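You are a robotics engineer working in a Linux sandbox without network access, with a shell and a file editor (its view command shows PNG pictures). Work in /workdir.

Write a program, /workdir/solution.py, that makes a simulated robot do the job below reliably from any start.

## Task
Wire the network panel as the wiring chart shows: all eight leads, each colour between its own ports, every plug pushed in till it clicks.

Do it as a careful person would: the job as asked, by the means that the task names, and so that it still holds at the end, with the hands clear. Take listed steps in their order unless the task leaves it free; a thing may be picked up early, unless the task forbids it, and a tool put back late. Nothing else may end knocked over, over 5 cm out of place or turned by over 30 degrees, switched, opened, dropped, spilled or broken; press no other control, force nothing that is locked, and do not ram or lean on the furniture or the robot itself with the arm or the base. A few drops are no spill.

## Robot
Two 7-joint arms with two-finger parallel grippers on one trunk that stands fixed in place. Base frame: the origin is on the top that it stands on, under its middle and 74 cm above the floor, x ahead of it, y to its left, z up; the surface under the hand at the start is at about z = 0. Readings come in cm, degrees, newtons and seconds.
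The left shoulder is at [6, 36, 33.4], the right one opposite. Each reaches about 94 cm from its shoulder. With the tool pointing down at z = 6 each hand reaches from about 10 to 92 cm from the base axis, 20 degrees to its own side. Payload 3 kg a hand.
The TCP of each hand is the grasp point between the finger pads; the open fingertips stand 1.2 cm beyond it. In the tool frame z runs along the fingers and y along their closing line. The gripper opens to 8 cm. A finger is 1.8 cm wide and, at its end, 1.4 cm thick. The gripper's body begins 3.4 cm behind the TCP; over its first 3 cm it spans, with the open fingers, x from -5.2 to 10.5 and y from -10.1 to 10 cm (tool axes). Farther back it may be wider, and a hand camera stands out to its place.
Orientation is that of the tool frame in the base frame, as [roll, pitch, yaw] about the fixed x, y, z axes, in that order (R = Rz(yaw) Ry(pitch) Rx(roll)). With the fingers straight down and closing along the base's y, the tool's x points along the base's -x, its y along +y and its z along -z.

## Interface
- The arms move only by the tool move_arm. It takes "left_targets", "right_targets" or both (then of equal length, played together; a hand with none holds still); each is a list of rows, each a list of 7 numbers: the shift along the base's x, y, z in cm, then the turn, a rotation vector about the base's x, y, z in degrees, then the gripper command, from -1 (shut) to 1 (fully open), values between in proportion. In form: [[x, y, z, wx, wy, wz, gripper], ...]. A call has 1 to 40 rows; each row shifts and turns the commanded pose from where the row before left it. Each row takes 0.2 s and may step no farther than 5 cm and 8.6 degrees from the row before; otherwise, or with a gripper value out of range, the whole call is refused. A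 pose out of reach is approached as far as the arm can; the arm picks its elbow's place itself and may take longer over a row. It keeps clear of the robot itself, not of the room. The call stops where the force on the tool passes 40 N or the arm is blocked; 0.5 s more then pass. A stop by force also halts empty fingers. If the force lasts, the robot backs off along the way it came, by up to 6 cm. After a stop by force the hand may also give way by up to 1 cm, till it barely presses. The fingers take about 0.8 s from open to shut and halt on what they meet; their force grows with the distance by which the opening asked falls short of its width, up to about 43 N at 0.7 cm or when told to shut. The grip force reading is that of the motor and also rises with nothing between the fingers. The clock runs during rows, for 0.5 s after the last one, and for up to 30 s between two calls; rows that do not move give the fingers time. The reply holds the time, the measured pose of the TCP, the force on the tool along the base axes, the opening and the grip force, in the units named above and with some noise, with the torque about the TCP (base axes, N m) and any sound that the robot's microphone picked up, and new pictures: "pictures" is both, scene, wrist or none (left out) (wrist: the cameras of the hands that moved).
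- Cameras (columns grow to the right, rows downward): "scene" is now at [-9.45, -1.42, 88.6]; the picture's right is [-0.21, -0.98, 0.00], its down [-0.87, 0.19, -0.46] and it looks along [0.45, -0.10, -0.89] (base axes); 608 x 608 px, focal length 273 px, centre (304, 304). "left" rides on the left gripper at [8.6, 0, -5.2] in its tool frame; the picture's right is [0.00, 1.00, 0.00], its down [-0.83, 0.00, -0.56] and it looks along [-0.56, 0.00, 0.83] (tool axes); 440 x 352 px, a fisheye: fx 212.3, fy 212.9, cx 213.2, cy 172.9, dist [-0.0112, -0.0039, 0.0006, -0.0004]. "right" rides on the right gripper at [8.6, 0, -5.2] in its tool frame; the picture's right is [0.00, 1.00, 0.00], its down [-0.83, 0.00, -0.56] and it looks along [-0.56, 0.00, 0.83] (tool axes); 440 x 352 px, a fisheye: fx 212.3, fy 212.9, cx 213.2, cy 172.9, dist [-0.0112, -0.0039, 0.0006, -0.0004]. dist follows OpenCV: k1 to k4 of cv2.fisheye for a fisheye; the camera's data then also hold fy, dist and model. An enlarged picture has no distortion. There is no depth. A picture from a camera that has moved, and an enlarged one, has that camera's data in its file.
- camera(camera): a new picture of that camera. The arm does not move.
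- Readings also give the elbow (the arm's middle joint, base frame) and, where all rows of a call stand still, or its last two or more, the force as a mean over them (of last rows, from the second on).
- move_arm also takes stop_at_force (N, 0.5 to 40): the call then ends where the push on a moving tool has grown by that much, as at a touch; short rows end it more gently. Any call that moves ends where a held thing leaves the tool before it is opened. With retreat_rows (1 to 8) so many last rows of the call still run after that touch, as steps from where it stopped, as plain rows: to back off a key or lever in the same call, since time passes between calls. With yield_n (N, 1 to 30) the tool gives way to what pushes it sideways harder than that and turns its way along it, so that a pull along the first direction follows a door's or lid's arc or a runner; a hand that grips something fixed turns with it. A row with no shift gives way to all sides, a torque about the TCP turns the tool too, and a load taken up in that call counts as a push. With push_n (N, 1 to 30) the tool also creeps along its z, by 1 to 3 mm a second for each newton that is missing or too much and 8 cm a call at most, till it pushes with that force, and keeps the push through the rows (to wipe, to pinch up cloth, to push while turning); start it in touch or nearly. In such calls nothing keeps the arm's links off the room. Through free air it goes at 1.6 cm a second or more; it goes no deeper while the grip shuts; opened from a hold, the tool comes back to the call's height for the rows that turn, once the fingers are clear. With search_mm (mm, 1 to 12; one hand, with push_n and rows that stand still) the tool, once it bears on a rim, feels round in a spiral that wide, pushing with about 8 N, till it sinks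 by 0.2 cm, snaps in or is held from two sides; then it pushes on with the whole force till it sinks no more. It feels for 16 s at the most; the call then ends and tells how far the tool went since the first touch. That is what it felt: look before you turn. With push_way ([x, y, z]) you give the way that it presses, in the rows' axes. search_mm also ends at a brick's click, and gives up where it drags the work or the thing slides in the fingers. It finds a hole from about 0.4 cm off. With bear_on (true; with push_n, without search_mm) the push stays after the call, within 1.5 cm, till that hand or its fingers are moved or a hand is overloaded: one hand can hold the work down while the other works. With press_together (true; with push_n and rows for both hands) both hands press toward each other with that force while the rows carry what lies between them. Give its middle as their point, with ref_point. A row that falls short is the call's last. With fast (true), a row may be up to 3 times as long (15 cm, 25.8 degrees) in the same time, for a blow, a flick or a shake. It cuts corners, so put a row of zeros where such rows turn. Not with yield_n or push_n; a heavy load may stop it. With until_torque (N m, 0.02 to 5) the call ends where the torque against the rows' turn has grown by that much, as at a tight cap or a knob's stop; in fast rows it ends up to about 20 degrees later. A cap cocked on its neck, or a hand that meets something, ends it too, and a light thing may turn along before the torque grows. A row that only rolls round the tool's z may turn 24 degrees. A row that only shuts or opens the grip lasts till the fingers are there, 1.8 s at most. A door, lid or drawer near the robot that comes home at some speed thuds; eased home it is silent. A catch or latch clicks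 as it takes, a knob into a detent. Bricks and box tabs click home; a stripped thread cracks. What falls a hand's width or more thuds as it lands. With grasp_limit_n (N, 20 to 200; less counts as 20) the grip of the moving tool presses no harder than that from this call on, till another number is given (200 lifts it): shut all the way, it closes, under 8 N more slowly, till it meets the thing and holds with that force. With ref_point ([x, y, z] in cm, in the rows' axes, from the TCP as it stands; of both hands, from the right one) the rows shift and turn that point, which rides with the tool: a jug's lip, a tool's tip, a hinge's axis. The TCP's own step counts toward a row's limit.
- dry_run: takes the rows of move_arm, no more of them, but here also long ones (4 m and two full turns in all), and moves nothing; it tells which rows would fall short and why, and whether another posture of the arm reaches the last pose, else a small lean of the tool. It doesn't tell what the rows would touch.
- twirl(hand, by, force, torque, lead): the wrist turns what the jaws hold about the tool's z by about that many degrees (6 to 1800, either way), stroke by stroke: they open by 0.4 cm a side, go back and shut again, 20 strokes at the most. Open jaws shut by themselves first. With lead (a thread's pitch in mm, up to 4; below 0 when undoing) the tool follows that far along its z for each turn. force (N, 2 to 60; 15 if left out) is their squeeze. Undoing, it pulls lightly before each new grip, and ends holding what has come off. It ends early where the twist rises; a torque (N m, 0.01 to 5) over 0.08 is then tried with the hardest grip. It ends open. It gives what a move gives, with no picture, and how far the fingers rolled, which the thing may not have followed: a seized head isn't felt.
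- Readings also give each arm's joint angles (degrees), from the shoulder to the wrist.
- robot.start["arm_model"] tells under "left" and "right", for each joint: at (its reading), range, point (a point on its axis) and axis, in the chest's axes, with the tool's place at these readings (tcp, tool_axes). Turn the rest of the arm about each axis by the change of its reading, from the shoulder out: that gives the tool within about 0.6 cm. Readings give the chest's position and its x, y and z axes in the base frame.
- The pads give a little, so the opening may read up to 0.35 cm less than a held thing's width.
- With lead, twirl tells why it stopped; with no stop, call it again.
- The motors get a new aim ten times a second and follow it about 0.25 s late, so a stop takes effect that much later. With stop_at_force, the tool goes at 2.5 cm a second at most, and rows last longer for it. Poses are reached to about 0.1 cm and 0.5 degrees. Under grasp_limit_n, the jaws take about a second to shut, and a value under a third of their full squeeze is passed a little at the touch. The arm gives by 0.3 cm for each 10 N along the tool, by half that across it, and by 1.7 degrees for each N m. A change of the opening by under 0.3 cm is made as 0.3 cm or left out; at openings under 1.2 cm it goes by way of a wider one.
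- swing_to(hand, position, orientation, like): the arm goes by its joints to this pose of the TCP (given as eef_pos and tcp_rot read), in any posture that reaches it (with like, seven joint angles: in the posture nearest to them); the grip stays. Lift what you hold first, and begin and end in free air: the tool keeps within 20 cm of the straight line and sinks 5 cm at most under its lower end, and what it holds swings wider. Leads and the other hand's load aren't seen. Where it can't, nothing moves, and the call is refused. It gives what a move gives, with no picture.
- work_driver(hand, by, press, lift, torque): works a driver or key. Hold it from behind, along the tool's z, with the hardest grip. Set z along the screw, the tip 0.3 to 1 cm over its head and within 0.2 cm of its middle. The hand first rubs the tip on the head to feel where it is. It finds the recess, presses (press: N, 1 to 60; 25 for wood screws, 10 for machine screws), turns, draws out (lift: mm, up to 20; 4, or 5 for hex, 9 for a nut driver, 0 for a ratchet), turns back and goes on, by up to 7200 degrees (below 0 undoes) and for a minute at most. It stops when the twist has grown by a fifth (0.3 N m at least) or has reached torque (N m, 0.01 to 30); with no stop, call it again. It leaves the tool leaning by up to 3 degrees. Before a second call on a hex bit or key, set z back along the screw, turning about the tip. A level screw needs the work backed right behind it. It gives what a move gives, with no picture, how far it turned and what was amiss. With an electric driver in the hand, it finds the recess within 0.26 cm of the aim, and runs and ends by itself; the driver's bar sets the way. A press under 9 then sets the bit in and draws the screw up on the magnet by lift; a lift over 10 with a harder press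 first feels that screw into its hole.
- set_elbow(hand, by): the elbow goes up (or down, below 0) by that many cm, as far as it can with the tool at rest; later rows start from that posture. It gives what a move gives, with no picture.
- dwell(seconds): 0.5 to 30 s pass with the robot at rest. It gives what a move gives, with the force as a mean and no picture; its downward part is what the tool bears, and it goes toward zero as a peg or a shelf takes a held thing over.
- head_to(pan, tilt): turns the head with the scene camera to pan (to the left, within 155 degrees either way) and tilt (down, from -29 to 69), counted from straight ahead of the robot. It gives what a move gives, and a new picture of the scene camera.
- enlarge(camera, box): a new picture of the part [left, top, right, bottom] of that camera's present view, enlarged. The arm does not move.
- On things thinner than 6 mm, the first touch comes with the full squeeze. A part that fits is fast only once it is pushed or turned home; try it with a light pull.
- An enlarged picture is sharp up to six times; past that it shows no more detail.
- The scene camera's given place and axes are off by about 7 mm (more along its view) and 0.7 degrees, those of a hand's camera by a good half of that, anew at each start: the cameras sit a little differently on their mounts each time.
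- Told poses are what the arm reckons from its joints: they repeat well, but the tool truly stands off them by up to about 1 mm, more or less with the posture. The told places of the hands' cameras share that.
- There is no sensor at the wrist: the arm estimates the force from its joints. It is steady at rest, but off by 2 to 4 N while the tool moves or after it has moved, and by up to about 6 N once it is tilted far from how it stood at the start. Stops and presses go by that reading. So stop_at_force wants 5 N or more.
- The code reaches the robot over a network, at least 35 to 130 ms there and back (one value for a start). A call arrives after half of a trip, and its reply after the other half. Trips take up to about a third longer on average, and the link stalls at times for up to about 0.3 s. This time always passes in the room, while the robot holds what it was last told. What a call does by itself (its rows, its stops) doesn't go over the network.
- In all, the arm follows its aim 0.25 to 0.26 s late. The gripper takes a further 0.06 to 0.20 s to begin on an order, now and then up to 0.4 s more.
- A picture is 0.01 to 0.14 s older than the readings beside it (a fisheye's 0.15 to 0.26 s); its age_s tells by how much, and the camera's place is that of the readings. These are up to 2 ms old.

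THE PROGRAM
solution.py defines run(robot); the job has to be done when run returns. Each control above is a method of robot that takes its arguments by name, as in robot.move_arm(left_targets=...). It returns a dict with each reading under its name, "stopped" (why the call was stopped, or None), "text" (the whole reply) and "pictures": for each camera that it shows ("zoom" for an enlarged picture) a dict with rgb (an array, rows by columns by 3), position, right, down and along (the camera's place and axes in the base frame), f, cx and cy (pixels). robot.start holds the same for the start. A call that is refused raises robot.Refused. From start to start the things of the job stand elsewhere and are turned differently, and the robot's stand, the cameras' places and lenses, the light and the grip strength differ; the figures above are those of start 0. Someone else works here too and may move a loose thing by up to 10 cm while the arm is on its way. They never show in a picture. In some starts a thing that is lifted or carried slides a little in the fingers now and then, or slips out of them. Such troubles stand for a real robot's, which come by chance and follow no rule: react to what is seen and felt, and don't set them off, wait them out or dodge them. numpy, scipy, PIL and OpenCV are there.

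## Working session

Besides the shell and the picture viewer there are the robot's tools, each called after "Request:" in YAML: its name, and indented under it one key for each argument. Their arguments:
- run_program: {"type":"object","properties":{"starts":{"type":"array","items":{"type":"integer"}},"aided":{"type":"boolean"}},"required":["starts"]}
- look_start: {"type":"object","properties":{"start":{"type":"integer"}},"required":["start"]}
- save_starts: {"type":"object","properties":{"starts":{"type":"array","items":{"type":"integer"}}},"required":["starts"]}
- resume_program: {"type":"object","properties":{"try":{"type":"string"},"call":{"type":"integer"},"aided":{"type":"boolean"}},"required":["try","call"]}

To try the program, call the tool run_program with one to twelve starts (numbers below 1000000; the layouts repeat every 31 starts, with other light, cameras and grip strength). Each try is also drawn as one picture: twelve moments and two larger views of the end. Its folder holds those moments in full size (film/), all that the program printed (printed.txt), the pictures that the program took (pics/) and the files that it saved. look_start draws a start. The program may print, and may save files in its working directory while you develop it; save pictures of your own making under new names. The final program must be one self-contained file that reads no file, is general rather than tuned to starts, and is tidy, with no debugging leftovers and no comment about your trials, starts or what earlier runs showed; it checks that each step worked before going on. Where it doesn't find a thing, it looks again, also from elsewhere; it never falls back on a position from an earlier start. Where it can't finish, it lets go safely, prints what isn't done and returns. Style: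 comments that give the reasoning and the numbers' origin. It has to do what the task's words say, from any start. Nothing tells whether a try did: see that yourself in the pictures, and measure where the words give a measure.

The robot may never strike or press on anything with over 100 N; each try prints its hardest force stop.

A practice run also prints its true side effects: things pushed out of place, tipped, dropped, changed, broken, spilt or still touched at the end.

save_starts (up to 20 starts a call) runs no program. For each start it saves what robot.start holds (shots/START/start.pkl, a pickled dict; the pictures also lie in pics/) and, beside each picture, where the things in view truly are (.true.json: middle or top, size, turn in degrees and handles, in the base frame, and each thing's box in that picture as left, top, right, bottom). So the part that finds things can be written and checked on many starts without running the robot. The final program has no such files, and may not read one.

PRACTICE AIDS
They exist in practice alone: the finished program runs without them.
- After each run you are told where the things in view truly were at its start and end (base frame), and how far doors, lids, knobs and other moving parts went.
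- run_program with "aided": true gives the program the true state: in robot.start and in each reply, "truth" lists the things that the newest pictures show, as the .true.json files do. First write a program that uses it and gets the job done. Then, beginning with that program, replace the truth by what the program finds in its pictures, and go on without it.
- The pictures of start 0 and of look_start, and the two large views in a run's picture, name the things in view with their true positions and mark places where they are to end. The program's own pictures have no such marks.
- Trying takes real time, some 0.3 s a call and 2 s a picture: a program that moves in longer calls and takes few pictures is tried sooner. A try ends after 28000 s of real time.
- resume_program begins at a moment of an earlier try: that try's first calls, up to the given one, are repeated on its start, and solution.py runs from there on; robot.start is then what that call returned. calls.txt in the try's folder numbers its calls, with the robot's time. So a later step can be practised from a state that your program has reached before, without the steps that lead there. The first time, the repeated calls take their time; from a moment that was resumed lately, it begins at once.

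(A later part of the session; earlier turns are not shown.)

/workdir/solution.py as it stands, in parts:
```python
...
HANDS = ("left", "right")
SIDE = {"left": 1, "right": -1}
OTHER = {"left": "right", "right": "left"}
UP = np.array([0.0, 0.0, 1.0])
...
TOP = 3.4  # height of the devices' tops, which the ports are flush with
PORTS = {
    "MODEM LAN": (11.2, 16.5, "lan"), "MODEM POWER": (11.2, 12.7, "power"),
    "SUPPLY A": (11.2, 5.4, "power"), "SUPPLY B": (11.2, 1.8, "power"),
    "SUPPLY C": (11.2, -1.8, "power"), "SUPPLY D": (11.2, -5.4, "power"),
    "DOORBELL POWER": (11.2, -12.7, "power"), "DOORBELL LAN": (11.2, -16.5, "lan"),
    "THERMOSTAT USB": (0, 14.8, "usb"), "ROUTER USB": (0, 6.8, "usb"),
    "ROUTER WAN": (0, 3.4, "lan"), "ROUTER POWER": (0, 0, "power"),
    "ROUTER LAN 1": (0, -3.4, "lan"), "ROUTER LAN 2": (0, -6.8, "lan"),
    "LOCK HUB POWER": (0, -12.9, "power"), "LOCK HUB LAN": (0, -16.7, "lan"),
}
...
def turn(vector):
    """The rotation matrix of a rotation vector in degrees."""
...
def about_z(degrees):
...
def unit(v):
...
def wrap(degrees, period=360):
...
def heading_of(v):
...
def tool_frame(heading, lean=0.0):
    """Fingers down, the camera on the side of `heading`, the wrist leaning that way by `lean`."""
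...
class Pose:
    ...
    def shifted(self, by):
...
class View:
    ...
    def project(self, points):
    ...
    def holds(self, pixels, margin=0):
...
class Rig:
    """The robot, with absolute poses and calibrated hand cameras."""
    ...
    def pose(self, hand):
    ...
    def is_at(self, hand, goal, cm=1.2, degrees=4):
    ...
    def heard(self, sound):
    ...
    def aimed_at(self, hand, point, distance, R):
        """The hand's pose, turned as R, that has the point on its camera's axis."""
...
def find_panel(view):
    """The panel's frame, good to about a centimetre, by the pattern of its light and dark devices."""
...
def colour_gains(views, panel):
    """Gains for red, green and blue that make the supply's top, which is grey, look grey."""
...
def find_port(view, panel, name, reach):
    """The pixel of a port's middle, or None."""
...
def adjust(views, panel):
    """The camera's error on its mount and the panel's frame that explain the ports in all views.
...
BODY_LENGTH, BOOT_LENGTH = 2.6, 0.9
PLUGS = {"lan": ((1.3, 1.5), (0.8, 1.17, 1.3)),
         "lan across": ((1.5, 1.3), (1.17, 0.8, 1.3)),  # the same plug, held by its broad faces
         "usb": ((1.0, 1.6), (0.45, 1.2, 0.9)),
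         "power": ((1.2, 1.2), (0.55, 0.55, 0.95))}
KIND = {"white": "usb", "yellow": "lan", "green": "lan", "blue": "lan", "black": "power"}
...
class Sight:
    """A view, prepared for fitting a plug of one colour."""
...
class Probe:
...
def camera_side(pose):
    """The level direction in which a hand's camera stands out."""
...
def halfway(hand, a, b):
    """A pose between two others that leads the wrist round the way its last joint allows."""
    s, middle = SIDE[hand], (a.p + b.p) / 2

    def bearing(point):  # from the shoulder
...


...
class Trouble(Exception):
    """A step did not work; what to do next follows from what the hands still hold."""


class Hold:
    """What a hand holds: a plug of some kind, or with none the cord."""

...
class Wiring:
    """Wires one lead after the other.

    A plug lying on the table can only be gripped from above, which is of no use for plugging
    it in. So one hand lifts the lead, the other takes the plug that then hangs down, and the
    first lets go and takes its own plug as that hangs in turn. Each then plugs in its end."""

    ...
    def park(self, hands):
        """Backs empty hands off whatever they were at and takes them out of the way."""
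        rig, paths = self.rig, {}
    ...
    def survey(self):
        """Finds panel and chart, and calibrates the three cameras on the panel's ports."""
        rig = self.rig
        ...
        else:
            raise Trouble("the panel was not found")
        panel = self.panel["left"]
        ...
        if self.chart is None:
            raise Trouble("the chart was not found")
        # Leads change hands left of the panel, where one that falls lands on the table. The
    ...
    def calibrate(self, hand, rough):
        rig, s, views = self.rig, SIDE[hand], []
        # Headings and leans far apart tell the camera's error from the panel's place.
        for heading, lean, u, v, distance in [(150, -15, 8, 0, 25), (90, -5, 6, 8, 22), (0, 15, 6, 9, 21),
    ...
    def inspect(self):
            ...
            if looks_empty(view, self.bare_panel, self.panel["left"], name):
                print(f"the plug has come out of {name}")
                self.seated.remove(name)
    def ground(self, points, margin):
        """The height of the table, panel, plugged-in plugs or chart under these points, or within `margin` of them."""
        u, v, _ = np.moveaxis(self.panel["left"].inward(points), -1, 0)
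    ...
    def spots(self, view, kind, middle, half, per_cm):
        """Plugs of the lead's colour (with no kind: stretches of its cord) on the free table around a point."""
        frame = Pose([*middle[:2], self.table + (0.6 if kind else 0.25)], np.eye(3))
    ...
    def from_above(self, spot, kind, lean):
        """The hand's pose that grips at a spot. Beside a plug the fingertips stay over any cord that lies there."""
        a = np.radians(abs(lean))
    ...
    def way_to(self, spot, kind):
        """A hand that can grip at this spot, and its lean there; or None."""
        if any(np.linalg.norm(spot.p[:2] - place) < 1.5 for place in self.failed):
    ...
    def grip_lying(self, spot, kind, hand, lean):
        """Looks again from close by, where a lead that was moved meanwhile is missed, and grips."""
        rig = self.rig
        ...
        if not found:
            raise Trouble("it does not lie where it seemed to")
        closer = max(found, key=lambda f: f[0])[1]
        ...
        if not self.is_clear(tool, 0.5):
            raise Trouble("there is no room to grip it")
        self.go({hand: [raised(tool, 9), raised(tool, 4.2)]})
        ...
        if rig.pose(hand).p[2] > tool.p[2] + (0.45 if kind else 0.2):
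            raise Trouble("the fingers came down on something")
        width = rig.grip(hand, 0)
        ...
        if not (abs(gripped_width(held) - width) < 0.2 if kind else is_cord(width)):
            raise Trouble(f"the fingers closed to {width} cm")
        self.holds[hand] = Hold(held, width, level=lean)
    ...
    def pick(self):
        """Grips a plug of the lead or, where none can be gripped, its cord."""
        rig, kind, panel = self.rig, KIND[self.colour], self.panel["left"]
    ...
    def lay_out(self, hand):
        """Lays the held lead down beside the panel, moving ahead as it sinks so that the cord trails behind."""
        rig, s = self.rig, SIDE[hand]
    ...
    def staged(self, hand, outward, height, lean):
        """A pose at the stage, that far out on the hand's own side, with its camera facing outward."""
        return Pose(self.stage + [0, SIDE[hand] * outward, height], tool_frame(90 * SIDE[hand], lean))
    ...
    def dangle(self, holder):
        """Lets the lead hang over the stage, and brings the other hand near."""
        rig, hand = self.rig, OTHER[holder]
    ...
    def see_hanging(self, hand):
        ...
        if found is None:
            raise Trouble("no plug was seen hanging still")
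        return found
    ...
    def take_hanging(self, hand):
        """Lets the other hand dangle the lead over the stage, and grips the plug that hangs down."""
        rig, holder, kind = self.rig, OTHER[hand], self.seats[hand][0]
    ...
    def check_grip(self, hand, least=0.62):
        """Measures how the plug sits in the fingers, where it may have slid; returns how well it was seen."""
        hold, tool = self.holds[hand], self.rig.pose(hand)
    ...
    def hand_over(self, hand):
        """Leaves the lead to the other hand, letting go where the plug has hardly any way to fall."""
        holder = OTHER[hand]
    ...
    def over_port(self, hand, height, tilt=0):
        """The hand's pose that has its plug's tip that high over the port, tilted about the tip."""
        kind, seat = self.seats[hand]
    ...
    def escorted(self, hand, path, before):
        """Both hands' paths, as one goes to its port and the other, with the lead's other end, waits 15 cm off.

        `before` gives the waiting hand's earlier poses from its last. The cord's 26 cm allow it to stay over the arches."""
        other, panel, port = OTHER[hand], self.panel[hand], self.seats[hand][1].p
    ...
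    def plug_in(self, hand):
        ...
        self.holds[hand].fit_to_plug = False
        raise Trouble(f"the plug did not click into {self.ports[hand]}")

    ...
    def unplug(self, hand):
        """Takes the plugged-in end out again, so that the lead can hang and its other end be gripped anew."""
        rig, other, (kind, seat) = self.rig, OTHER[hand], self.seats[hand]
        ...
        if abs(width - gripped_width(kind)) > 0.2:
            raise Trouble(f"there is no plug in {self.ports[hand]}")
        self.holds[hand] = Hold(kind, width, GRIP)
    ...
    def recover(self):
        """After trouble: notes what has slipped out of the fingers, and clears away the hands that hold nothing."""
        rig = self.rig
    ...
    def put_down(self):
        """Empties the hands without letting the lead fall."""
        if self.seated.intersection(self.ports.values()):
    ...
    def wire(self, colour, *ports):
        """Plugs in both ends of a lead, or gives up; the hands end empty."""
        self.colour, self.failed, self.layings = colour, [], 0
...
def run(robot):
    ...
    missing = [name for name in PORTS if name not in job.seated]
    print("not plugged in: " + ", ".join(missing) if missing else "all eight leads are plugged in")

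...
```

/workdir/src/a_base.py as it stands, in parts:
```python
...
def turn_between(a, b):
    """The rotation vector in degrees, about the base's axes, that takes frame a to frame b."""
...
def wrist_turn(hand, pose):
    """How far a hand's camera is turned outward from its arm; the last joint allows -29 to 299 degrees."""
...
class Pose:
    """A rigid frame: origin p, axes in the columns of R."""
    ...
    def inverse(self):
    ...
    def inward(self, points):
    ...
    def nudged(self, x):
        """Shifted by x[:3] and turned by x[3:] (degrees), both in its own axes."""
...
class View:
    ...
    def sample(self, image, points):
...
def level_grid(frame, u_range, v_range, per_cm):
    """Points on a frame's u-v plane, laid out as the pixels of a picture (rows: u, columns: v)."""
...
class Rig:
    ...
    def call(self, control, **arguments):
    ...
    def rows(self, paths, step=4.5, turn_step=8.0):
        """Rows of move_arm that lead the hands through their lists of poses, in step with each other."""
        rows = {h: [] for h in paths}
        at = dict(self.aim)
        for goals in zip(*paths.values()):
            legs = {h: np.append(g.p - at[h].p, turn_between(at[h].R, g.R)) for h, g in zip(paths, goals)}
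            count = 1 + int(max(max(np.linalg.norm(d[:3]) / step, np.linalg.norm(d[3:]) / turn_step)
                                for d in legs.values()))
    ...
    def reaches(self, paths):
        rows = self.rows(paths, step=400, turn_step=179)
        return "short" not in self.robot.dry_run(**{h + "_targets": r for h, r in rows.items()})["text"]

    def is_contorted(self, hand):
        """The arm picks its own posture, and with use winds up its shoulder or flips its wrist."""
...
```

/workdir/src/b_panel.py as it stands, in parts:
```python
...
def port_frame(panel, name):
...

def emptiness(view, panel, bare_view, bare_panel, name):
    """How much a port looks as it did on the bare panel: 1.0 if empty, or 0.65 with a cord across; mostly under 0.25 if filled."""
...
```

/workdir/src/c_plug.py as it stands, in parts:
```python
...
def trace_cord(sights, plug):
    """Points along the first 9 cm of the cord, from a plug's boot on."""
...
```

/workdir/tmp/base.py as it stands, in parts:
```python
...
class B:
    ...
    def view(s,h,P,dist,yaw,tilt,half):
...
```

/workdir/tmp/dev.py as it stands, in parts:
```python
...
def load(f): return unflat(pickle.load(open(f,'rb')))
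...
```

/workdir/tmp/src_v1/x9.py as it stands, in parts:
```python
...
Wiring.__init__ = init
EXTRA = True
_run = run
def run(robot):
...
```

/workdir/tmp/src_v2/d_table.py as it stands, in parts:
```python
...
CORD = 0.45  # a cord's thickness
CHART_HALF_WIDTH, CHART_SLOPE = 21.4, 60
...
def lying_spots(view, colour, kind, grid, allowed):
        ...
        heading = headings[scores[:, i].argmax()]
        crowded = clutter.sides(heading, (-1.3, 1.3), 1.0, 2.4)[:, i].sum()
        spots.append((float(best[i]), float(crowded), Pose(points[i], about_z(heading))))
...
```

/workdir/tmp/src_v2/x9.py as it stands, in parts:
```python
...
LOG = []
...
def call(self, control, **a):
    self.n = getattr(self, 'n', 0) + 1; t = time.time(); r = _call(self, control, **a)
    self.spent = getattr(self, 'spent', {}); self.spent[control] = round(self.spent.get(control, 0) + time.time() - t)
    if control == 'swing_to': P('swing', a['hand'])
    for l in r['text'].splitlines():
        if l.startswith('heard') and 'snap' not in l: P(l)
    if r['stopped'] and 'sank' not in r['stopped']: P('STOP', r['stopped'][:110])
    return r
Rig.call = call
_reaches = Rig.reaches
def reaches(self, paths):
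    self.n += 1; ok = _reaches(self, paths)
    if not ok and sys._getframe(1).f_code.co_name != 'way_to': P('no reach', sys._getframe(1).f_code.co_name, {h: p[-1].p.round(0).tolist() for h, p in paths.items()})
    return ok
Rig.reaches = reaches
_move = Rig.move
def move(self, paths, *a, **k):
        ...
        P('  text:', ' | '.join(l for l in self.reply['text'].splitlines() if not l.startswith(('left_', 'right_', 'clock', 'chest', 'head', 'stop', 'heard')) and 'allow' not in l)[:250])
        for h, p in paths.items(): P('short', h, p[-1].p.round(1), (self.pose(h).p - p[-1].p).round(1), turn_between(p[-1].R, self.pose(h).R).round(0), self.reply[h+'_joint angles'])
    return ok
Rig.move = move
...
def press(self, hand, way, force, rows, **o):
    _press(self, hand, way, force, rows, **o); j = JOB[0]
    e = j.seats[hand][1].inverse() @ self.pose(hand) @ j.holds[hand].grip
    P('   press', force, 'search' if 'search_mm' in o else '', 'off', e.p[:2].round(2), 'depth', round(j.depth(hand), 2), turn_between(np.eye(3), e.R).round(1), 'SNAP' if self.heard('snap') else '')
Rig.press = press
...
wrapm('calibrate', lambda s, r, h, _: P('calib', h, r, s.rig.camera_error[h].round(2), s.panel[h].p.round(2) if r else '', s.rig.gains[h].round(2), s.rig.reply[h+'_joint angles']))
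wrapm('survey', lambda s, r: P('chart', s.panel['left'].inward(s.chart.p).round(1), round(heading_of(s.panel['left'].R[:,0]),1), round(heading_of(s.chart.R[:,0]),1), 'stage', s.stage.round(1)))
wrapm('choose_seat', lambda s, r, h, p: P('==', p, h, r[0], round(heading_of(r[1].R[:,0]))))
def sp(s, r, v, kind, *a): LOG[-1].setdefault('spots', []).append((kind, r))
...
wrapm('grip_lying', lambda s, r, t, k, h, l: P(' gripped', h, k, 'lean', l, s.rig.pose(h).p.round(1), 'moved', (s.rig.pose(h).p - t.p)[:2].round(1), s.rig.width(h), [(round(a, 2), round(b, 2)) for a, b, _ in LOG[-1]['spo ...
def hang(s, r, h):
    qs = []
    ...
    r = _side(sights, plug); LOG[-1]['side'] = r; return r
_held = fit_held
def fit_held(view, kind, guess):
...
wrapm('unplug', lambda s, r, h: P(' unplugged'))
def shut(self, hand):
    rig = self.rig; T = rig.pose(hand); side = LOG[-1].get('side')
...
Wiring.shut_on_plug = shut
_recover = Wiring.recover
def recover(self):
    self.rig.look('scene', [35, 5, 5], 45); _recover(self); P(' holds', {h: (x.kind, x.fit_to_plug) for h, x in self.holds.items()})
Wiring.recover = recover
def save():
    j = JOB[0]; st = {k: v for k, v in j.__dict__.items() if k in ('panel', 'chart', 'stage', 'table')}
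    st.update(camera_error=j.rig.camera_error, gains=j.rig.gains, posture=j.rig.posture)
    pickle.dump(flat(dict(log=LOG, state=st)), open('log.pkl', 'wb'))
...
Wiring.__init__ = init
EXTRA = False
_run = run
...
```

```bash
cd /workdir; cat tmp/t24.py; python tmp/lg.py 021_start36 0 400 | cut -c1-1500 | head -30
```

```text
from kin import *
np.set_printoptions(suppress=True,precision=0,linewidth=170)
def aimed(h,pt,d,R): return Pose(pt-R@(np.array([8.6,0,-5.2])+d*np.array([-.56,0,.83])),R)
for st in ([45,31,0],[44,19,0]):
    st=np.array(st,float)
    def staged(h,o,z,l,sw=0):
        hd=90*SIDE[h]+sw; return Pose(st+about_z(hd)@[o,0,z],tool_frame(hd,l))
    for h in HANDS:
     for name,al,lean,out_,drop in (('fine',33,-8,5,20.7),('tab',90,15,6.5,24)):
      for tau,sh in ((0,0),(-85,.5),(-85,.35),(85,.5),(85,.35)) if al==33 else ((0,0),(-85,.25),(-85,0),(85,.25),(85,0)):
        o=OTHER[h]; s=SIDE[h]; z=6 if h=='left' else 16; mid=st+[0,0,z+3]; H0=90*s
        H=staged(o,out_,z+drop,lean,tau*(1-sh)); H=Pose(H.p,H.R@turn(tau*sh*np.array([np.sin(np.radians(al)),0,np.cos(np.radians(al))])))
        qh,e=ik(o,H); out=[f'J {qh[3]:.0f}/{qh[5]:.0f}'+('!' if e>.1 else '')]
        V={f'{a},{l}':aimed(h,mid,24,tool_frame(H0+a,l)) for a,l in (((-40,20),(10,20),(-35,42)) if s>0 else ((-40,22),(40,22),(30,42)))}
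        for n,P in {**V,'grip':staged(h,.25,z+2,33),'kink':staged(h,0,z+5,63),'rel':staged(h,4,z+4,40)}.items():
            q,e=ik(h,P); g=gap(*((q,qh) if h=='left' else (qh,q))); out.append(f"{n}: {g[0]:.0f}{g[1][0]}{g[2][0]}")
        print(st[1],h[0],name,tau,sh,' | '.join(out))
chart [24.3 3.6 -3.3] 6.6 -1.4 stage [44 29 0] | 
44s == THERMOSTAT USB L usb 7 | == ROUTER USB R usb 6 | c37 gripped L usb lean -25 [57.5 34.4 1.6] 1.51 [(0.99, 0.0)] | c41 the arm would meet the other arm; short by 2.6 cm and 5.0 de | short R [46.5 21.3 31.5] | c41 !! a hand fell short of its aim | c47 the arm would meet the other arm; short by 2.6 cm and 5.0 de | short R [46.5 21.3 31.5] | c47 !! a hand fell short of its aim | c52 the arm would meet the other arm; short by 2.6 cm and 5.0 de | short R [46.5 21.3 31.5] | c52 !! a hand fell short of its aim | laid out | c69 gripped L usb lean 0 [53.4 34.4 1.6] 1.54 [(0.99, 0.0), (0.39, 0.0)] | c76 hang R [-0.3 -0.6 14.7] ax[-1. 4.] hd-98 [0.61] | gR(0.57,-2.47) 0.77 | c88 hang L [-0.2 -0.5 12.7] ax[-6. -10.] hd78 [0.63] | gL(0.47,-2.29) 0.83 | gL(0.21,-2.29) 0.8 | p20 d0.76 t-1 | p28 d0.94 t-1 SNAP[0.14 -0.01] | gR(0.29,-2.38) 0.78 | p20 d-0.13 t-1 | p20s d0.78 t1 SNAP[0.33 0.01] | 
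210s == ROUTER LAN 2 L lan 7 | == LOCK HUB LAN R lan 6 | c119 gripped R lan lean 0 [44. -28.2 1.6] 1.42 [(0.94, 0.0)] | c128 hang L [-0.5 -0.7 12.8] ax[-9. -8.] hd111 [0.49, 0.7] | gL(0.07,-1.93) 0.82 | c137 the arm would meet the other arm; short by 2.5 cm and 5.0 de | short R [46.5 21.3 31.5] | c137 !! a hand fell short of its aim | c146 hang R [-2.1 0.5 12.6] ax[-5. 10.] hd-109 [0.71] | gR(0.61,-2.17) 0.83 | short R [35.9 -15.1 10.8] | short L [33.6 -0.3 16.4] | c153 !! stopped in row 18 (R hand): the held thing L the tool; the comm | c168 hang R [-1.4 0.9 12.1] ax[3. 8.] hd-117 [0.56, 0.54, 0.68] | gR(0.41,-1.96) 0.84 | gR(0.43,-2.01) 0.84 | p20 d0.91 t-1 | p28 d1.3 t-1 SNAP[-0.11 -0.04] | gL(-0.07,-1.92) 0.83 | p20 d1.18 t0 SNAP[-0.06 -0.02] | 
359s == MODEM LAN L lan 7 | == ROUTER WAN R lan 6 | c198 gripped L lan lean 0 [48.2 28. 1.6] 1.42 [(0.96, 0.0)] | c207 hang R [-0.2 -0.4 13.3] ax[-2. 0.] hd-92 [0.51, 0.66] | gR(0.39,-2.01) 0.79 | c219 hang L [-0.3 0.1 13.] ax[-1. -4.] hd84 [0.68] | gL(0.23,-2.23) 0.81 | gR(0.45,-2.03) 0.8 | p20 d1.29 t-2 SNAP[-0.05 0.03] | gL(0.15,-2.22) 0.86 | p20 d0.89 t0 | p28 d1.31 t0 SNAP[-0.01 0.04] | 
448s == ROUTER LAN 1 L lan 7 | == DOORBELL LAN R lan across -84 | c248 gripped R lan lean 0 [54.8 -23.4 1.6] 1.42 [(0.86, 0.0)] | c257 hang L [0. 0.1 13.3] ax[-2. -4.] hd94 [0.32, 0.62] | gL(0.37,-2.1) 0.81 | c266 the arm would meet the other arm; short by 2.5 cm and 5.0 de | short R [46.5 21.3 31.5] | c266 !! a hand fell short of its aim | c276 hang R [-0.4 0.4 13.1] ax[-3. 5.] hd-83 [0.56, 0.51] | c280 !! the fingers closed to 1.44 cm | c293 hang R [-0.7 -0.1 12.9] ax[-2. 5.] hd-78 [0.56, 0.58] | gR(1.05,-2.18) 0.77 | c299 !! the plug sits badly in the fingers | laid out | c319 gripped L lan lean -25 [54.9 34.8 1.5] 1.44 [(1.0, 0.0)] |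 c323 the arm would meet the other arm; short by 2.6 cm and 5.0 de | short R [46.5 21.3 31.5] | c323 !! a hand fell short of its aim | c328 the arm would meet the other arm; short by 2.6 cm and 5.0 de | short R [46.5 21.3 31.5] | c328 !! a hand fell short of its aim | c333 the arm would meet the other arm; short by 2.7 cm and 5.0 de | short R [46.5 21.3 31.5] | c333 !! a hand fell short of its aim | laid out | c341 heard: thud | c350 gripped L lan lean 0 [49.6 57.8 1.6] 1.22 [(0.6, 0.0)] | c353 joint 2, 7 at its end (1 is at the shoulder); short by 0.3 c | short L [44. 35.5 37.] | short R [44. 13. 30.] | c353 !! a hand fell short of its aim | c358 joint 2, 7 at its end (1 is at the shoulder); short by 0.2 c | short L [44. 35.5 37.] | short R [44. 13. 30.] | c358 !! a hand fell short of its aim | c363 joint 2, 7 at its end (1 is at the shoulder
705s == ROUTER LAN 1 L lan 7 | == DOORBELL LAN R lan across -84 | c374 !! no part of the lead lies where it can be gripped | c378 !! no part of the lead lies where it can be gripped | c382 !! no part of the lead lies where it can be gripped | c386 !! no part of the lead lies where it can be gripped | c390 !! no part of the lead lies where it can be gripped | c394 !! no part of the lead lies where it can be gripped | c398 !! no part of the lead lies where it can be gripped
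```

View /workdir/start0/pics/000_scene.png

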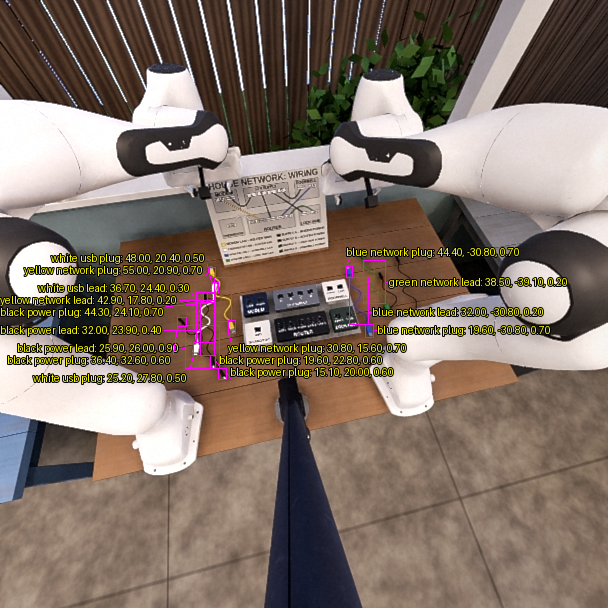

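```bash
cd /workdir && python - <<'EOF'
import re
s=open('src/b_panel.py').read()
i=s.index('def emptiness(')
s=s[:i]+'''def match_square(view, frame, bare_view, bare_frame, half, reach):
    """How well the square about a frame's origin matches its picture on the bare panel, and at which shift."""
    per_cm = 12

    def patch(view, frame, half):
        grey = cv2.GaussianBlur(cv2.cvtColor(view.rgb, cv2.COLOR_RGB2GRAY), (0, 0), 0.8)
        return view.sample(grey, level_grid(frame, (-half, half), (-half, half), per_cm))
    scores = cv2.matchTemplate(patch(view, frame, half + reach), patch(bare_view, bare_frame, half), cv2.TM_CCOEFF_NORMED)
    _, best, _, (j, i) = cv2.minMaxLoc(scores)
    return best, (np.array([i, j]) - (len(scores) - 1) / 2) / per_cm


def refind_panel(view, panel, bare_view, bare_panel):
    """The panel's frame, within 2 cm of the one given, by how its two halves have shifted; or None."""
    middle, *halves = (Pose([4.5, v, 0], np.eye(3)) for v in (0, 10, -10))
    for reach in (2, 0.5, 0.5):
        scores, (left, right) = zip(*(match_square(view, panel @ half, bare_view, bare_panel @ half, 9.5, reach) for half in halves))
        panel = panel @ middle.nudged([*(left + right) / 2, 0, 0, 0, np.degrees((right[0] - left[0]) / 20)]) @ middle.inverse()
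    return panel if min(scores) > 0.65 else None


def emptiness(view, panel, bare_view, bare_panel, name):
    """How much a port looks as it did on the bare panel: 1.0 if empty, or 0.65 with a cord across; mostly under 0.25 if filled."""
    return match_square(view, port_frame(panel, name), bare_view, port_frame(bare_panel, name), 0.7, 0.3)[0]
'''
open('src/b_panel.py','w').write(s)
s=open('src/a_base.py').read()
s=s.replace('''        rows = {h: [] for h in paths}
        at = dict(self.aim)
        for goals in zip(*paths.values()):
''','''        rows = {h: [] for h in paths}
        at = dict(self.aim)
        for k in range(max(map(len, paths.values()))):
            goals = [path[min(k, len(path) - 1)] for path in paths.values()]
''')
s=s.replace('''"short" not in self.robot.dry_run(**{h + "_targets": r for h, r in rows.items()})["text"]''','''"short" not in self.call("dry_run", **{h + "_targets": r for h, r in rows.items()})["text"]''')
open('src/a_base.py','w').write(s)
EOF
cat > tmp/t25.py <<'EOF'
import sys; sys.path.insert(0,'/workdir/tmp')
from dev import *
for run in ('021_start33','021_start34','021_start36','021_start38'):
    D=load(f'/workdir/runs/{run}/log.pkl'); P0=D['state']['panel']['left']
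    V=[e for e in D['log'] if e['tag']=='look_at_panel']; b=V[0]['view']; out=[]
    for e in V[1:]:
        p=refind_panel(e['view'],P0,b,P0)
        sc=[match_square(e['view'],(p or P0)@Pose([4.5,v,0],np.eye(3)),b,P0@Pose([4.5,v,0],np.eye(3)),9.5,.5)[0] for v in (10,-10)]
        out.append(f"{P0.inward(p.p)[:2].round(2)}{turn_between(P0.R,p.R)[2]:.1f} {min(sc):.2f}" if p else f'None {min(sc):.2f}')
    print(run,' | '.join(out))
EOF
python tmp/t25.py; sed -i 's/((0,0),(-85,.25),(-85,0),(85,.25),(85,0))/((0,0),(-85,.5),(-85,.25),(85,.5),(85,.25))/; s/((0,0),(-85,.5),(-85,.35),(85,.5),(85,.35))/((0,0),(-85,.5),(85,.5))/' tmp/t24.py; python tmp/t24.py
```

```text
021_start33 [-0. -0.]0.0 0.99 | [-0. -0.]0.0 0.94 | [-0.04  0.02]-0.2 0.92 | [-0.04  0.02]-0.2 0.85 | [-0.04  0.02]-0.2 0.85 | [-0.04  0.02]-0.2 0.84 | [-0.04  0.02]-0.2 0.85 | [-0.04  0.02]-0.2 0.84 | [-0.04  0.02]-0.2 0.84 | [-0.04  0.02]-0.2 0.83 | [-0.04  0.02]-0.2 0.83 | [-0.04  0.02]-0.2 0.83 | [-0.04  0.02]-0.2 0.83
021_start34 [0. 0.]0.0 0.93 | [0. 0.]0.0 0.93 | [0. 0.]0.0 0.92 | [0. 0.]0.0 0.86 | [-0.04  0.02]-0.2 0.86 | [-0.04  0.02]-0.2 0.86 | [-0.04  0.02]-0.2 0.84 | [-0.04  0.02]-0.2 0.85 | [-0.04  0.02]-0.2 0.84 | [-0.04  0.02]-0.2 0.85 | [-0.04  0.02]-0.2 0.85 | [-0.04  0.02]-0.2 0.84
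021_start36 [0. 0.]0.0 0.93 | [0. 0.]0.0 0.94 | [0. 0.]0.0 0.87 | [0. 0.]0.0 0.87 | [0. 0.]0.0 0.87 | [0. 0.]0.0 0.87 | [0. 0.]0.0 0.85 | [0. 0.]0.0 0.85 | [0. 0.]0.0 0.85 | [0. 0.]0.0 0.85 | [0. 0.]0.0 0.83 | [0. 0.]0.0 0.83
021_start38 [0. 0.]0.0 1.00 | [-0.12 -0.1 ]0.2 0.92 | [-0.12 -0.1 ]0.2 0.99 | [-0.12 -0.1 ]0.2 0.98 | [-0.12 -0.1 ]0.2 0.98 | [-0.12 -0.1 ]0.2 0.98 | [-0.12 -0.1 ]0.2 0.98 | [-0.42 -0.13]-0.5 0.93 | [-0.42 -0.13]-0.5 0.92 | [-0.42 -0.13]-0.5 0.88 | [-0.42 -0.13]-0.5 0.88 | [-0.42 -0.13]-0.5 0.88 | [-0.42 -0.13]-0.5 0.88 | [-0.42 -0.13]-0.5 0.88
31.0 l fine 0 0 J 62/81 | -40,20: 2fj | 10,20: 6cc | -35,42: 8fj | grip: 1fb | kink: 8fc | rel: 6fc
31.0 l fine -85 0.5 J 59/88 | -40,20: 5bb | 10,20: 6cc | -35,42: 12fj | grip: -0fb | kink: 8fb | rel: 5fb
31.0 l fine 85 0.5 J 85/47 | -40,20: 4fj | 10,20: 6cc | -35,42: 10fw | grip: 1fc | kink: 8fj | rel: 6fc
31.0 l tab 0 0 J 92/51 | -40,20: 9fc | 10,20: 11cf | -35,42: 15fc | grip: 5ff | kink: 12fc | rel: 10fc
31.0 l tab -85 0.5 J 97/54 | -40,20: 9fb | 10,20: 9fb | -35,42: 14fb | grip: 2ff | kink: 10ff | rel: 8ff
31.0 l tab -85 0.25 J 102/33 | -40,20: 5fb | 10,20: 3fb | -35,42: 9fb | grip: -4fb | kink: 4fb | rel: 1fb
31.0 l tab 85 0.5 J 106/4 | -40,20: 7bf | 10,20: 11cf | -35,42: 15cf | grip: 6fc | kink: 12cf | rel: 11fc
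31.0 l tab 85 0.25 J 78/50 | -40,20: 3bf | 10,20: 9bf | -35,42: 10fb | grip: 6ff | kink: 11ff | rel: 9ff
31.0 r fine 0 0 J 143/67 | -40,22: 6bb | 40,22: 6bb | 30,42: 14cc | grip: 7cj | kink: 10fc | rel: 11fc
31.0 r fine -85 0.5 J 156/34 | -40,22: 6bb | 40,22: 6fb | 30,42: 13fc | grip: 7cj | kink: 8fc | rel: 9fc
31.0 r fine 85 0.5 J 130/94 | -40,22: 6fb | 40,22: 6bb | 30,42: 14bc | grip: 7cj | kink: 8fc | rel: 9fc
31.0 r tab 0 0 J 138/74 | -40,22: 10fc | 40,22: 10fc | 30,42: 17fc | grip: 12fw | kink: 14fc | rel: 14fc
31.0 r tab -85 0.5 J 146/59 | -40,22: 12fc | 40,22: 8fb | 30,42: 16fc | grip: 11fw | kink: 12fc | rel: 12fc
31.0 r tab -85 0.25 J 127/78 | -40,22: 12fc | 40,22: 4fb | 30,42: 12fc | grip: 9fj | kink: 13fc | rel: 13fw
31.0 r tab 85 0.5 J 130/103 | -40,22: 8fb | 40,22: 12fc | 30,42: 18fc | grip: 11fw | kink: 12fc | rel: 12fc
31.0 r tab 85 0.25 J 149/76 | -40,22: 4fb | 40,22: 12fc | 30,42: 18fc | grip: 9fj | kink: 13fc | rel: 12ff
19.0 l fine 0 0 J 99/67 | -40,20: 4fj | 10,20: 6cc | -35,42: 11fj | grip: 1fc | kink: 9fc | rel: 6fc
19.0 l fine -85 0.5 J 95/77 | -40,20: 5bb | 10,20: 6cc | -35,42: 13cb | grip: 1fb | kink: 8cf | rel: 6fc
19.0 l fine 85 0.5 J 113/36 | -40,20: 5bf | 10,20: 6cc | -35,42: 13cf | grip: 1fc | kink: 8cf | rel: 6fc
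19.0 l tab 0 0 J 116/45 | -40,20: 10bf | 10,20: 11cf | -35,42: 17cf | grip: 5ff | kink: 14fc | rel: 11fc
19.0 l tab -85 0.5 J 119/55 | -40,20: 11cf | 10,20: 10cf | -35,42: 18fb | grip: 3ff | kink: 11ff | rel: 8ff
19.0 l tab -85 0.25 J 126/28 | -40,20: 7fb | 10,20: 5fb | -35,42: 13fb | grip: -2fb | kink: 6fb | rel: 3fb
19.0 l tab 85 0.5 J 123/2 | -40,20: 7bf | 10,20: 11cf | -35,42: 15cf | grip: 7ff | kink: 12cf | rel: 12fc
19.0 l tab 85 0.25 J 105/44 | -40,20: 3bf | 10,20: 9bf | -35,42: 11cf | grip: 7ff | kink: 11ff | rel: 10ff
19.0 r fine 0 0 J 140/70 | -40,22: 6bb | 40,22: 6bb | 30,42: 14cc | grip: 7cj | kink: 10fc | rel: 11fc
19.0 r fine -85 0.5 J 155/33 | -40,22: 6bb | 40,22: 6fb | 30,42: 13fc | grip: 7cj | kink: 8fc | rel: 9fc
19.0 r fine 85 0.5 J 130/92 | -40,22: 6fb | 40,22: 6bb | 30,42: 14bc | grip: 7cj | kink: 8fc | rel: 9fc
19.0 r tab 0 0 J 141/69 | -40,22: 10fc | 40,22: 10fc | 30,42: 17fc | grip: 12fw | kink: 14fc | rel: 14fc
19.0 r tab -85 0.5 J 151/44 | -40,22: 12fc | 40,22: 8fb | 30,42: 16fc | grip: 11fw | kink: 12fc | rel: 12fc
19.0 r tab -85 0.25 J 130/70 | -40,22: 12fc | 40,22: 4fb | 30,42: 12fc | grip: 9fj | kink: 13fc | rel: 13fw
19.0 r tab 85 0.5 J 136/94 | -40,22: 8fb | 40,22: 12fc | 30,42: 18fc | grip: 11fw | kink: 12fc | rel: 12fc
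19.0 r tab 85 0.25 J 152/66 | -40,22: 4fb | 40,22: 12fc | 30,42: 18fc | grip: 7ff | kink: 9ff | rel: 9ff
```

```bash
cd /workdir && cat > src/e_job.py <<'EOF'


# ---------------------------------------------------------------- the hand's shape, and how it holds a plug

# Points on the hand behind its fingers, in the tool frame: the body's edges, the camera, the block opposite.
HAND_POINTS = np.array(
    [(sign * x, y, z) for x, z in ((1.3, -3.4), (2, -4.5), (2.9, -10.5)) for sign in (1, -1) for y in range(-10, 11)]
    + [(x, y, z) for x, z in ((9.15, -4.85), (7.3, -6.1), (10.8, -6.8), (-5.2, -4.4)) for y in (-1.2, 0, 1.2)])
# What a held plug's cord has to pass, as boxes (middle, half sizes): that block, the palm, the body.
HAND_BOXES = np.array([[(-3.6, 0, -6.3), (1.6, 1.6, 1.9)], [(0, 0, -4), (1.4, 10, 0.6)], [(0, 0, -8), (2.3, 10, 3.5)]])

# A plug's frame in the tool frame. At 33 degrees to the fingers the cord misses the palm and the
# camera stays 1 cm above the panel; 2.05 cm behind the front face the fingertips stay 0.5 cm above it.
GRIP_ANGLE = 33
GRIP = Pose(np.zeros(3), turn([0, GRIP_ANGLE, 0])) @ Pose([-0.25, 0, 2.05], np.eye(3))


def backed(pose, distance):
    return pose.shifted(-distance * pose.R[:, 2])


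def raised(pose, height):
    return pose.shifted(max(height - pose.p[2], 0) * UP)


def leaning(pose, lean):
    return Pose(pose.p, tool_frame(heading_of(camera_side(pose)), lean))


def halfway(hand, a, b):
    """A pose between two others that leads the wrist round the way its last joint allows."""
    middle = (a.p + b.p) / 2
    return Pose(middle, tool_frame(bearing(hand, middle) + SIDE[hand] * (wrist_turn(hand, a) + wrist_turn(hand, b)) / 2))


def gripped_width(kind):
    return PLUGS[kind][0][1] - 0.08  # the pads give a little


def is_cord(width):
    return 0.15 < width < 0.65


def crowding(tool, cord):
    """How far the hand would push a cord aside to have 0.2 cm of room."""
    beyond = abs(tool.inward(cord)[:, None] - HAND_BOXES[:, 0]) - HAND_BOXES[:, 1]
    gaps = np.linalg.norm(np.maximum(beyond, 0), axis=2) + np.minimum(beyond.max(2), 0)
    return max(CORD / 2 + 0.2 - gaps.min(), 0)


def plan_grip(hand, kind, seen, cord):
    """How awkward it is to grip a hanging plug (under 1: not at all), and the hand's path to it.

    The block behind the fingers would push the cord, and with it the plug, ahead of it. Rolled by some 16
    degrees and coming in to one side, it passes beside the cord; the pads then right the plug."""
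    z = seen.R[:, 2]
    y = unit(np.cross(z, [0, SIDE[hand], 0]))
    if kind != "power":  # a round plug has no twist; a flat one is the same after half a turn
        across = seen.R[:, 0 if kind == "lan across" else 1]
        y = across if across @ y > 0 else -across
    plug = Pose(seen.p, np.column_stack([np.cross(y, z), y, z]))
    pivot = Pose([0, 0, -1.75], np.eye(3))  # the pads' middle; the plug gives way to them by a millimetre or two
    outward, plans = unit(np.cross(UP, y)), []
    for roll in range(-20, 21, 4):
        tool = plug @ pivot.nudged([-0.1, 0, 0.15, roll, 0, 0]) @ pivot.inverse() @ GRIP.inverse()
        # Turned, leaning or rolled much farther than this, the arm meets the other one or the table.
        excess = [abs(wrap(heading_of(outward) - 90 * SIDE[hand])) - 15,
                  abs(np.degrees(np.arcsin(-tool.R[:, 2] @ outward)) - 42) - 22,
                  abs(np.degrees(np.arcsin(tool.R[2, 1]))) - 25]
        cost = (np.maximum(excess, 0) ** 2).sum() / 12 ** 2 + (roll / 28) ** 2 + 0.5 * crowding(tool, cord) ** 2
        for entry in (-2.2, 0, 2.2):
            aside = tool.shifted(entry * y)
            ahead = max(crowding(aside.shifted(short * outward), cord) for short in (0, 1.5, 3))
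            plans.append((cost + 2 * ahead + 0.02 * abs(entry), [aside.shifted(6 * outward), aside, tool]))
    return min(plans, key=lambda plan: plan[0])


class Hold:
    """What a hand holds: a plug of some kind, or with none the cord."""

    def __init__(self, kind, width, grip=None, level=GRIP_ANGLE - 90):
        self.kind, self.width = kind, width
        self.grip = grip  # the plug's frame in the tool frame; None for one that was picked off the table
        self.level = level  # the hand's lean at which the plug lies level
        self.fit_to_plug = grip is not None


# ---------------------------------------------------------------- the job

# The chart, in the order of work. At a front port the hand's camera comes down on
# the rear port behind it, so each front port is filled before the one behind.
CHART = [("white", "THERMOSTAT USB", "ROUTER USB"), ("green", "ROUTER LAN 2", "LOCK HUB LAN"),
         ("yellow", "MODEM LAN", "ROUTER WAN"), ("blue", "ROUTER LAN 1", "DOORBELL LAN"),
         ("black", "SUPPLY B", "ROUTER POWER"), ("black", "SUPPLY C", "LOCK HUB POWER"),
         ("black", "SUPPLY A", "MODEM POWER"), ("black", "SUPPLY D", "DOORBELL POWER")]

PARK = {h: Pose([46, 52 * SIDE[h], 32], tool_frame(90 * SIDE[h])) for h in HANDS}  # out of the scene camera's way
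TRAVEL = 30  # above this height the fingers clear the chart, whose top is at 26.5
OVER_CORDS = 10  # a tip that high over the panel clears the arches of the leads that are plugged in
CARRY = 42  # and so does a lead that hangs from this height
# The height at which a plug hangs for each hand to take it. The stage lies
# close before the left shoulder: that arm has room well below it or well above it.
HANG = {"left": 6, "right": 16}
# From where each hand looks at that plug: its swing round the stage and its lean.
STATIONS = {"left": ((10, 20), (-40, 20), (-30, 42)), "right": ((-40, 22), (40, 22), (25, 42))}
MOST_TROUBLES, MOST_ROUNDS = 10, 3  # for each lead
MOST_SECONDS = 5000  # six times what the job takes


class Trouble(Exception):
    """A step did not work; what to do next follows from what the hands still hold."""


class Wiring:
    """Wires one lead after the other.

    A plug lying on the table can only be gripped from above, which is of no use for plugging
    it in. So one hand lifts the lead, the other takes the plug that then hangs down, and the
    first lets go and takes its own plug as that hangs in turn. Each then plugs in its end."""

    def __init__(self, robot):
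        self.rig = Rig(robot)
        self.random = np.random.default_rng(0)  # so that no try merely repeats one that failed
        self.panel = {}  # the panel's frame as each hand measures it
        self.holds, self.seated, self.pops = {}, set(), 0

    def go(self, paths, step=4.5, gently=False):
        if not self.rig.move(paths, step, gently):
            raise Trouble(self.rig.reply["stopped"] or "a hand fell short of its aim")

    def park(self, hands):
        """Backs empty hands off whatever they were at and takes them out of the way."""
        rig, paths = self.rig, {}
        for hand in hands:
            if not rig.is_at(hand, PARK[hand]):
                clear = backed(rig.pose(hand), 9 if rig.pose(hand).p[2] < TRAVEL else 0)
                above = raised(clear, TRAVEL)
                paths[hand] = [clear, above, halfway(hand, above, PARK[hand]), PARK[hand]]
        if paths and not rig.move(paths):
            for hand in paths:  # a swing has to begin in free air
                rig.move({hand: [raised(rig.pose(hand), TRAVEL)]})
        for hand in hands:
            if rig.is_contorted(hand) or not rig.is_at(hand, PARK[hand]):
                rig.swing(hand, PARK[hand])

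    # ------------------------------------------------------------ getting to know the place

    def survey(self):
        """Finds panel and chart, and calibrates the three cameras on the panel's ports."""
        rig = self.rig
        self.park(HANDS)
        for _ in range(3):
            rough = find_panel(rig.look("scene", [35, 0, 0], 55))
            if rough is None:
                continue
            close = self.look_at_panel(rough)
            _, seen, agreeing = adjust([close], rough)
            if agreeing >= 8 and all(self.calibrate(hand, seen) for hand in HANDS):
                break
        else:
            raise Trouble("the panel was not found")
        panel = self.panel["left"]
        rig.gains["scene"] = rig.gains["scene"] * colour_gains([close], seen)
        error = close.told.inverse() @ panel @ seen.inverse() @ close.camera
        rig.camera_error["scene"] = np.append(error.p, turn_between(np.eye(3), error.R))
        self.table, self.bare = panel.p[2] - TOP, (self.look_at_panel(panel), panel)
        self.panel_offsets = {hand: panel.inverse() @ self.panel[hand] for hand in HANDS}
        self.chart = self.look_for_chart()
        if self.chart is None:
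            raise Trouble("the chart was not found")

    def calibrate(self, hand, rough):
        rig, s, views = self.rig, SIDE[hand], []
        # Headings and leans far apart tell the camera's error from the panel's place.
        for heading, lean, u, v, distance in [(150, -15, 8, 0, 25), (90, -5, 6, 8, 22), (0, 15, 6, 9, 21),
                                              (0, -22, 6, 0, 26), (0, 15, 6, -9, 21)]:
            point = rough.outward([u, s * v, 0])
            rig.move({hand: [rig.aimed_at(hand, point, distance, rough.R @ tool_frame(s * heading, lean))]})
            views.append(rig.look(hand, point, 13))
        self.park([hand])
        error, panel, agreeing = adjust(views, rough)
        if agreeing < 25:  # the five views show about 55
            return False
        rig.camera_error[hand], self.panel[hand] = error, panel
        rig.gains[hand] = rig.gains[hand] * colour_gains(views, panel)
        return True

    def look_at_panel(self, panel):
        return self.rig.look("scene", panel.outward([5, 0, 0]), 25)

    def look_for_chart(self):
        return find_chart(self.rig.look("scene", self.panel["left"].outward([22, 0, -TOP]), 38), self.panel["left"])

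    def follow_panel(self):
        """Keeps track of the panel, which lies loose; returns the view that shows it, or None."""
        view = self.look_at_panel(self.panel["left"])
        now = refind_panel(view, self.panel["left"], *self.bare)
        rough = None if now else find_panel(self.rig.look("scene", [35, 0, 0], 55))
        if rough:
            rough.p[2] = self.table + TOP
            view = self.look_at_panel(rough)
            now = refind_panel(view, rough, *self.bare)
        if now:
            self.panel = {hand: now @ self.panel_offsets[hand] for hand in HANDS}
            return view
        return None

    def inspect(self):
        """Checks that no plug has been pulled out again, which the microphone hears as a pop."""
        self.park(HANDS)
        view, popped = self.follow_panel(), self.rig.heard("pop") > self.pops
        self.chart, self.pops = self.look_for_chart() or self.chart, self.rig.heard("pop")
        for name in sorted(self.seated) if view else ():
            if emptiness(view, self.panel["left"], *self.bare, name) > (0.55 if popped else 0.85):
                print(f"the plug has come out of {name}")
                self.seated.remove(name)

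    def ground(self, points, margin):
        """The height of the table, panel, plugged-in plugs or chart under these points, or within `margin` of them."""
        u, v, _ = np.moveaxis(self.panel["left"].inward(points), -1, 0)
        height = np.where((abs(u - 4.5) < 10 + margin) & (abs(v) < 19 + margin), TOP, 0)
        for name in self.seated:
            near = np.hypot(u - PORTS[name][0], v - PORTS[name][1]) < 0.75 + margin
            height = np.where(near, TOP + BODY_LENGTH + BOOT_LENGTH, height)
        behind, across, _ = np.moveaxis(self.chart.inward(points), -1, 0)
        sheet = (behind + margin) * np.tan(np.radians(CHART_SLOPE))
        return np.maximum(height, np.where(abs(across) < CHART_HALF_WIDTH + margin, sheet, 0))

    def is_clear(self, tool, margin):
        points = tool.outward(HAND_POINTS)
        return (points[:, 2] > self.ground(points, margin) + 0.3).all()

    # ------------------------------------------------------------ picking a lead off the table

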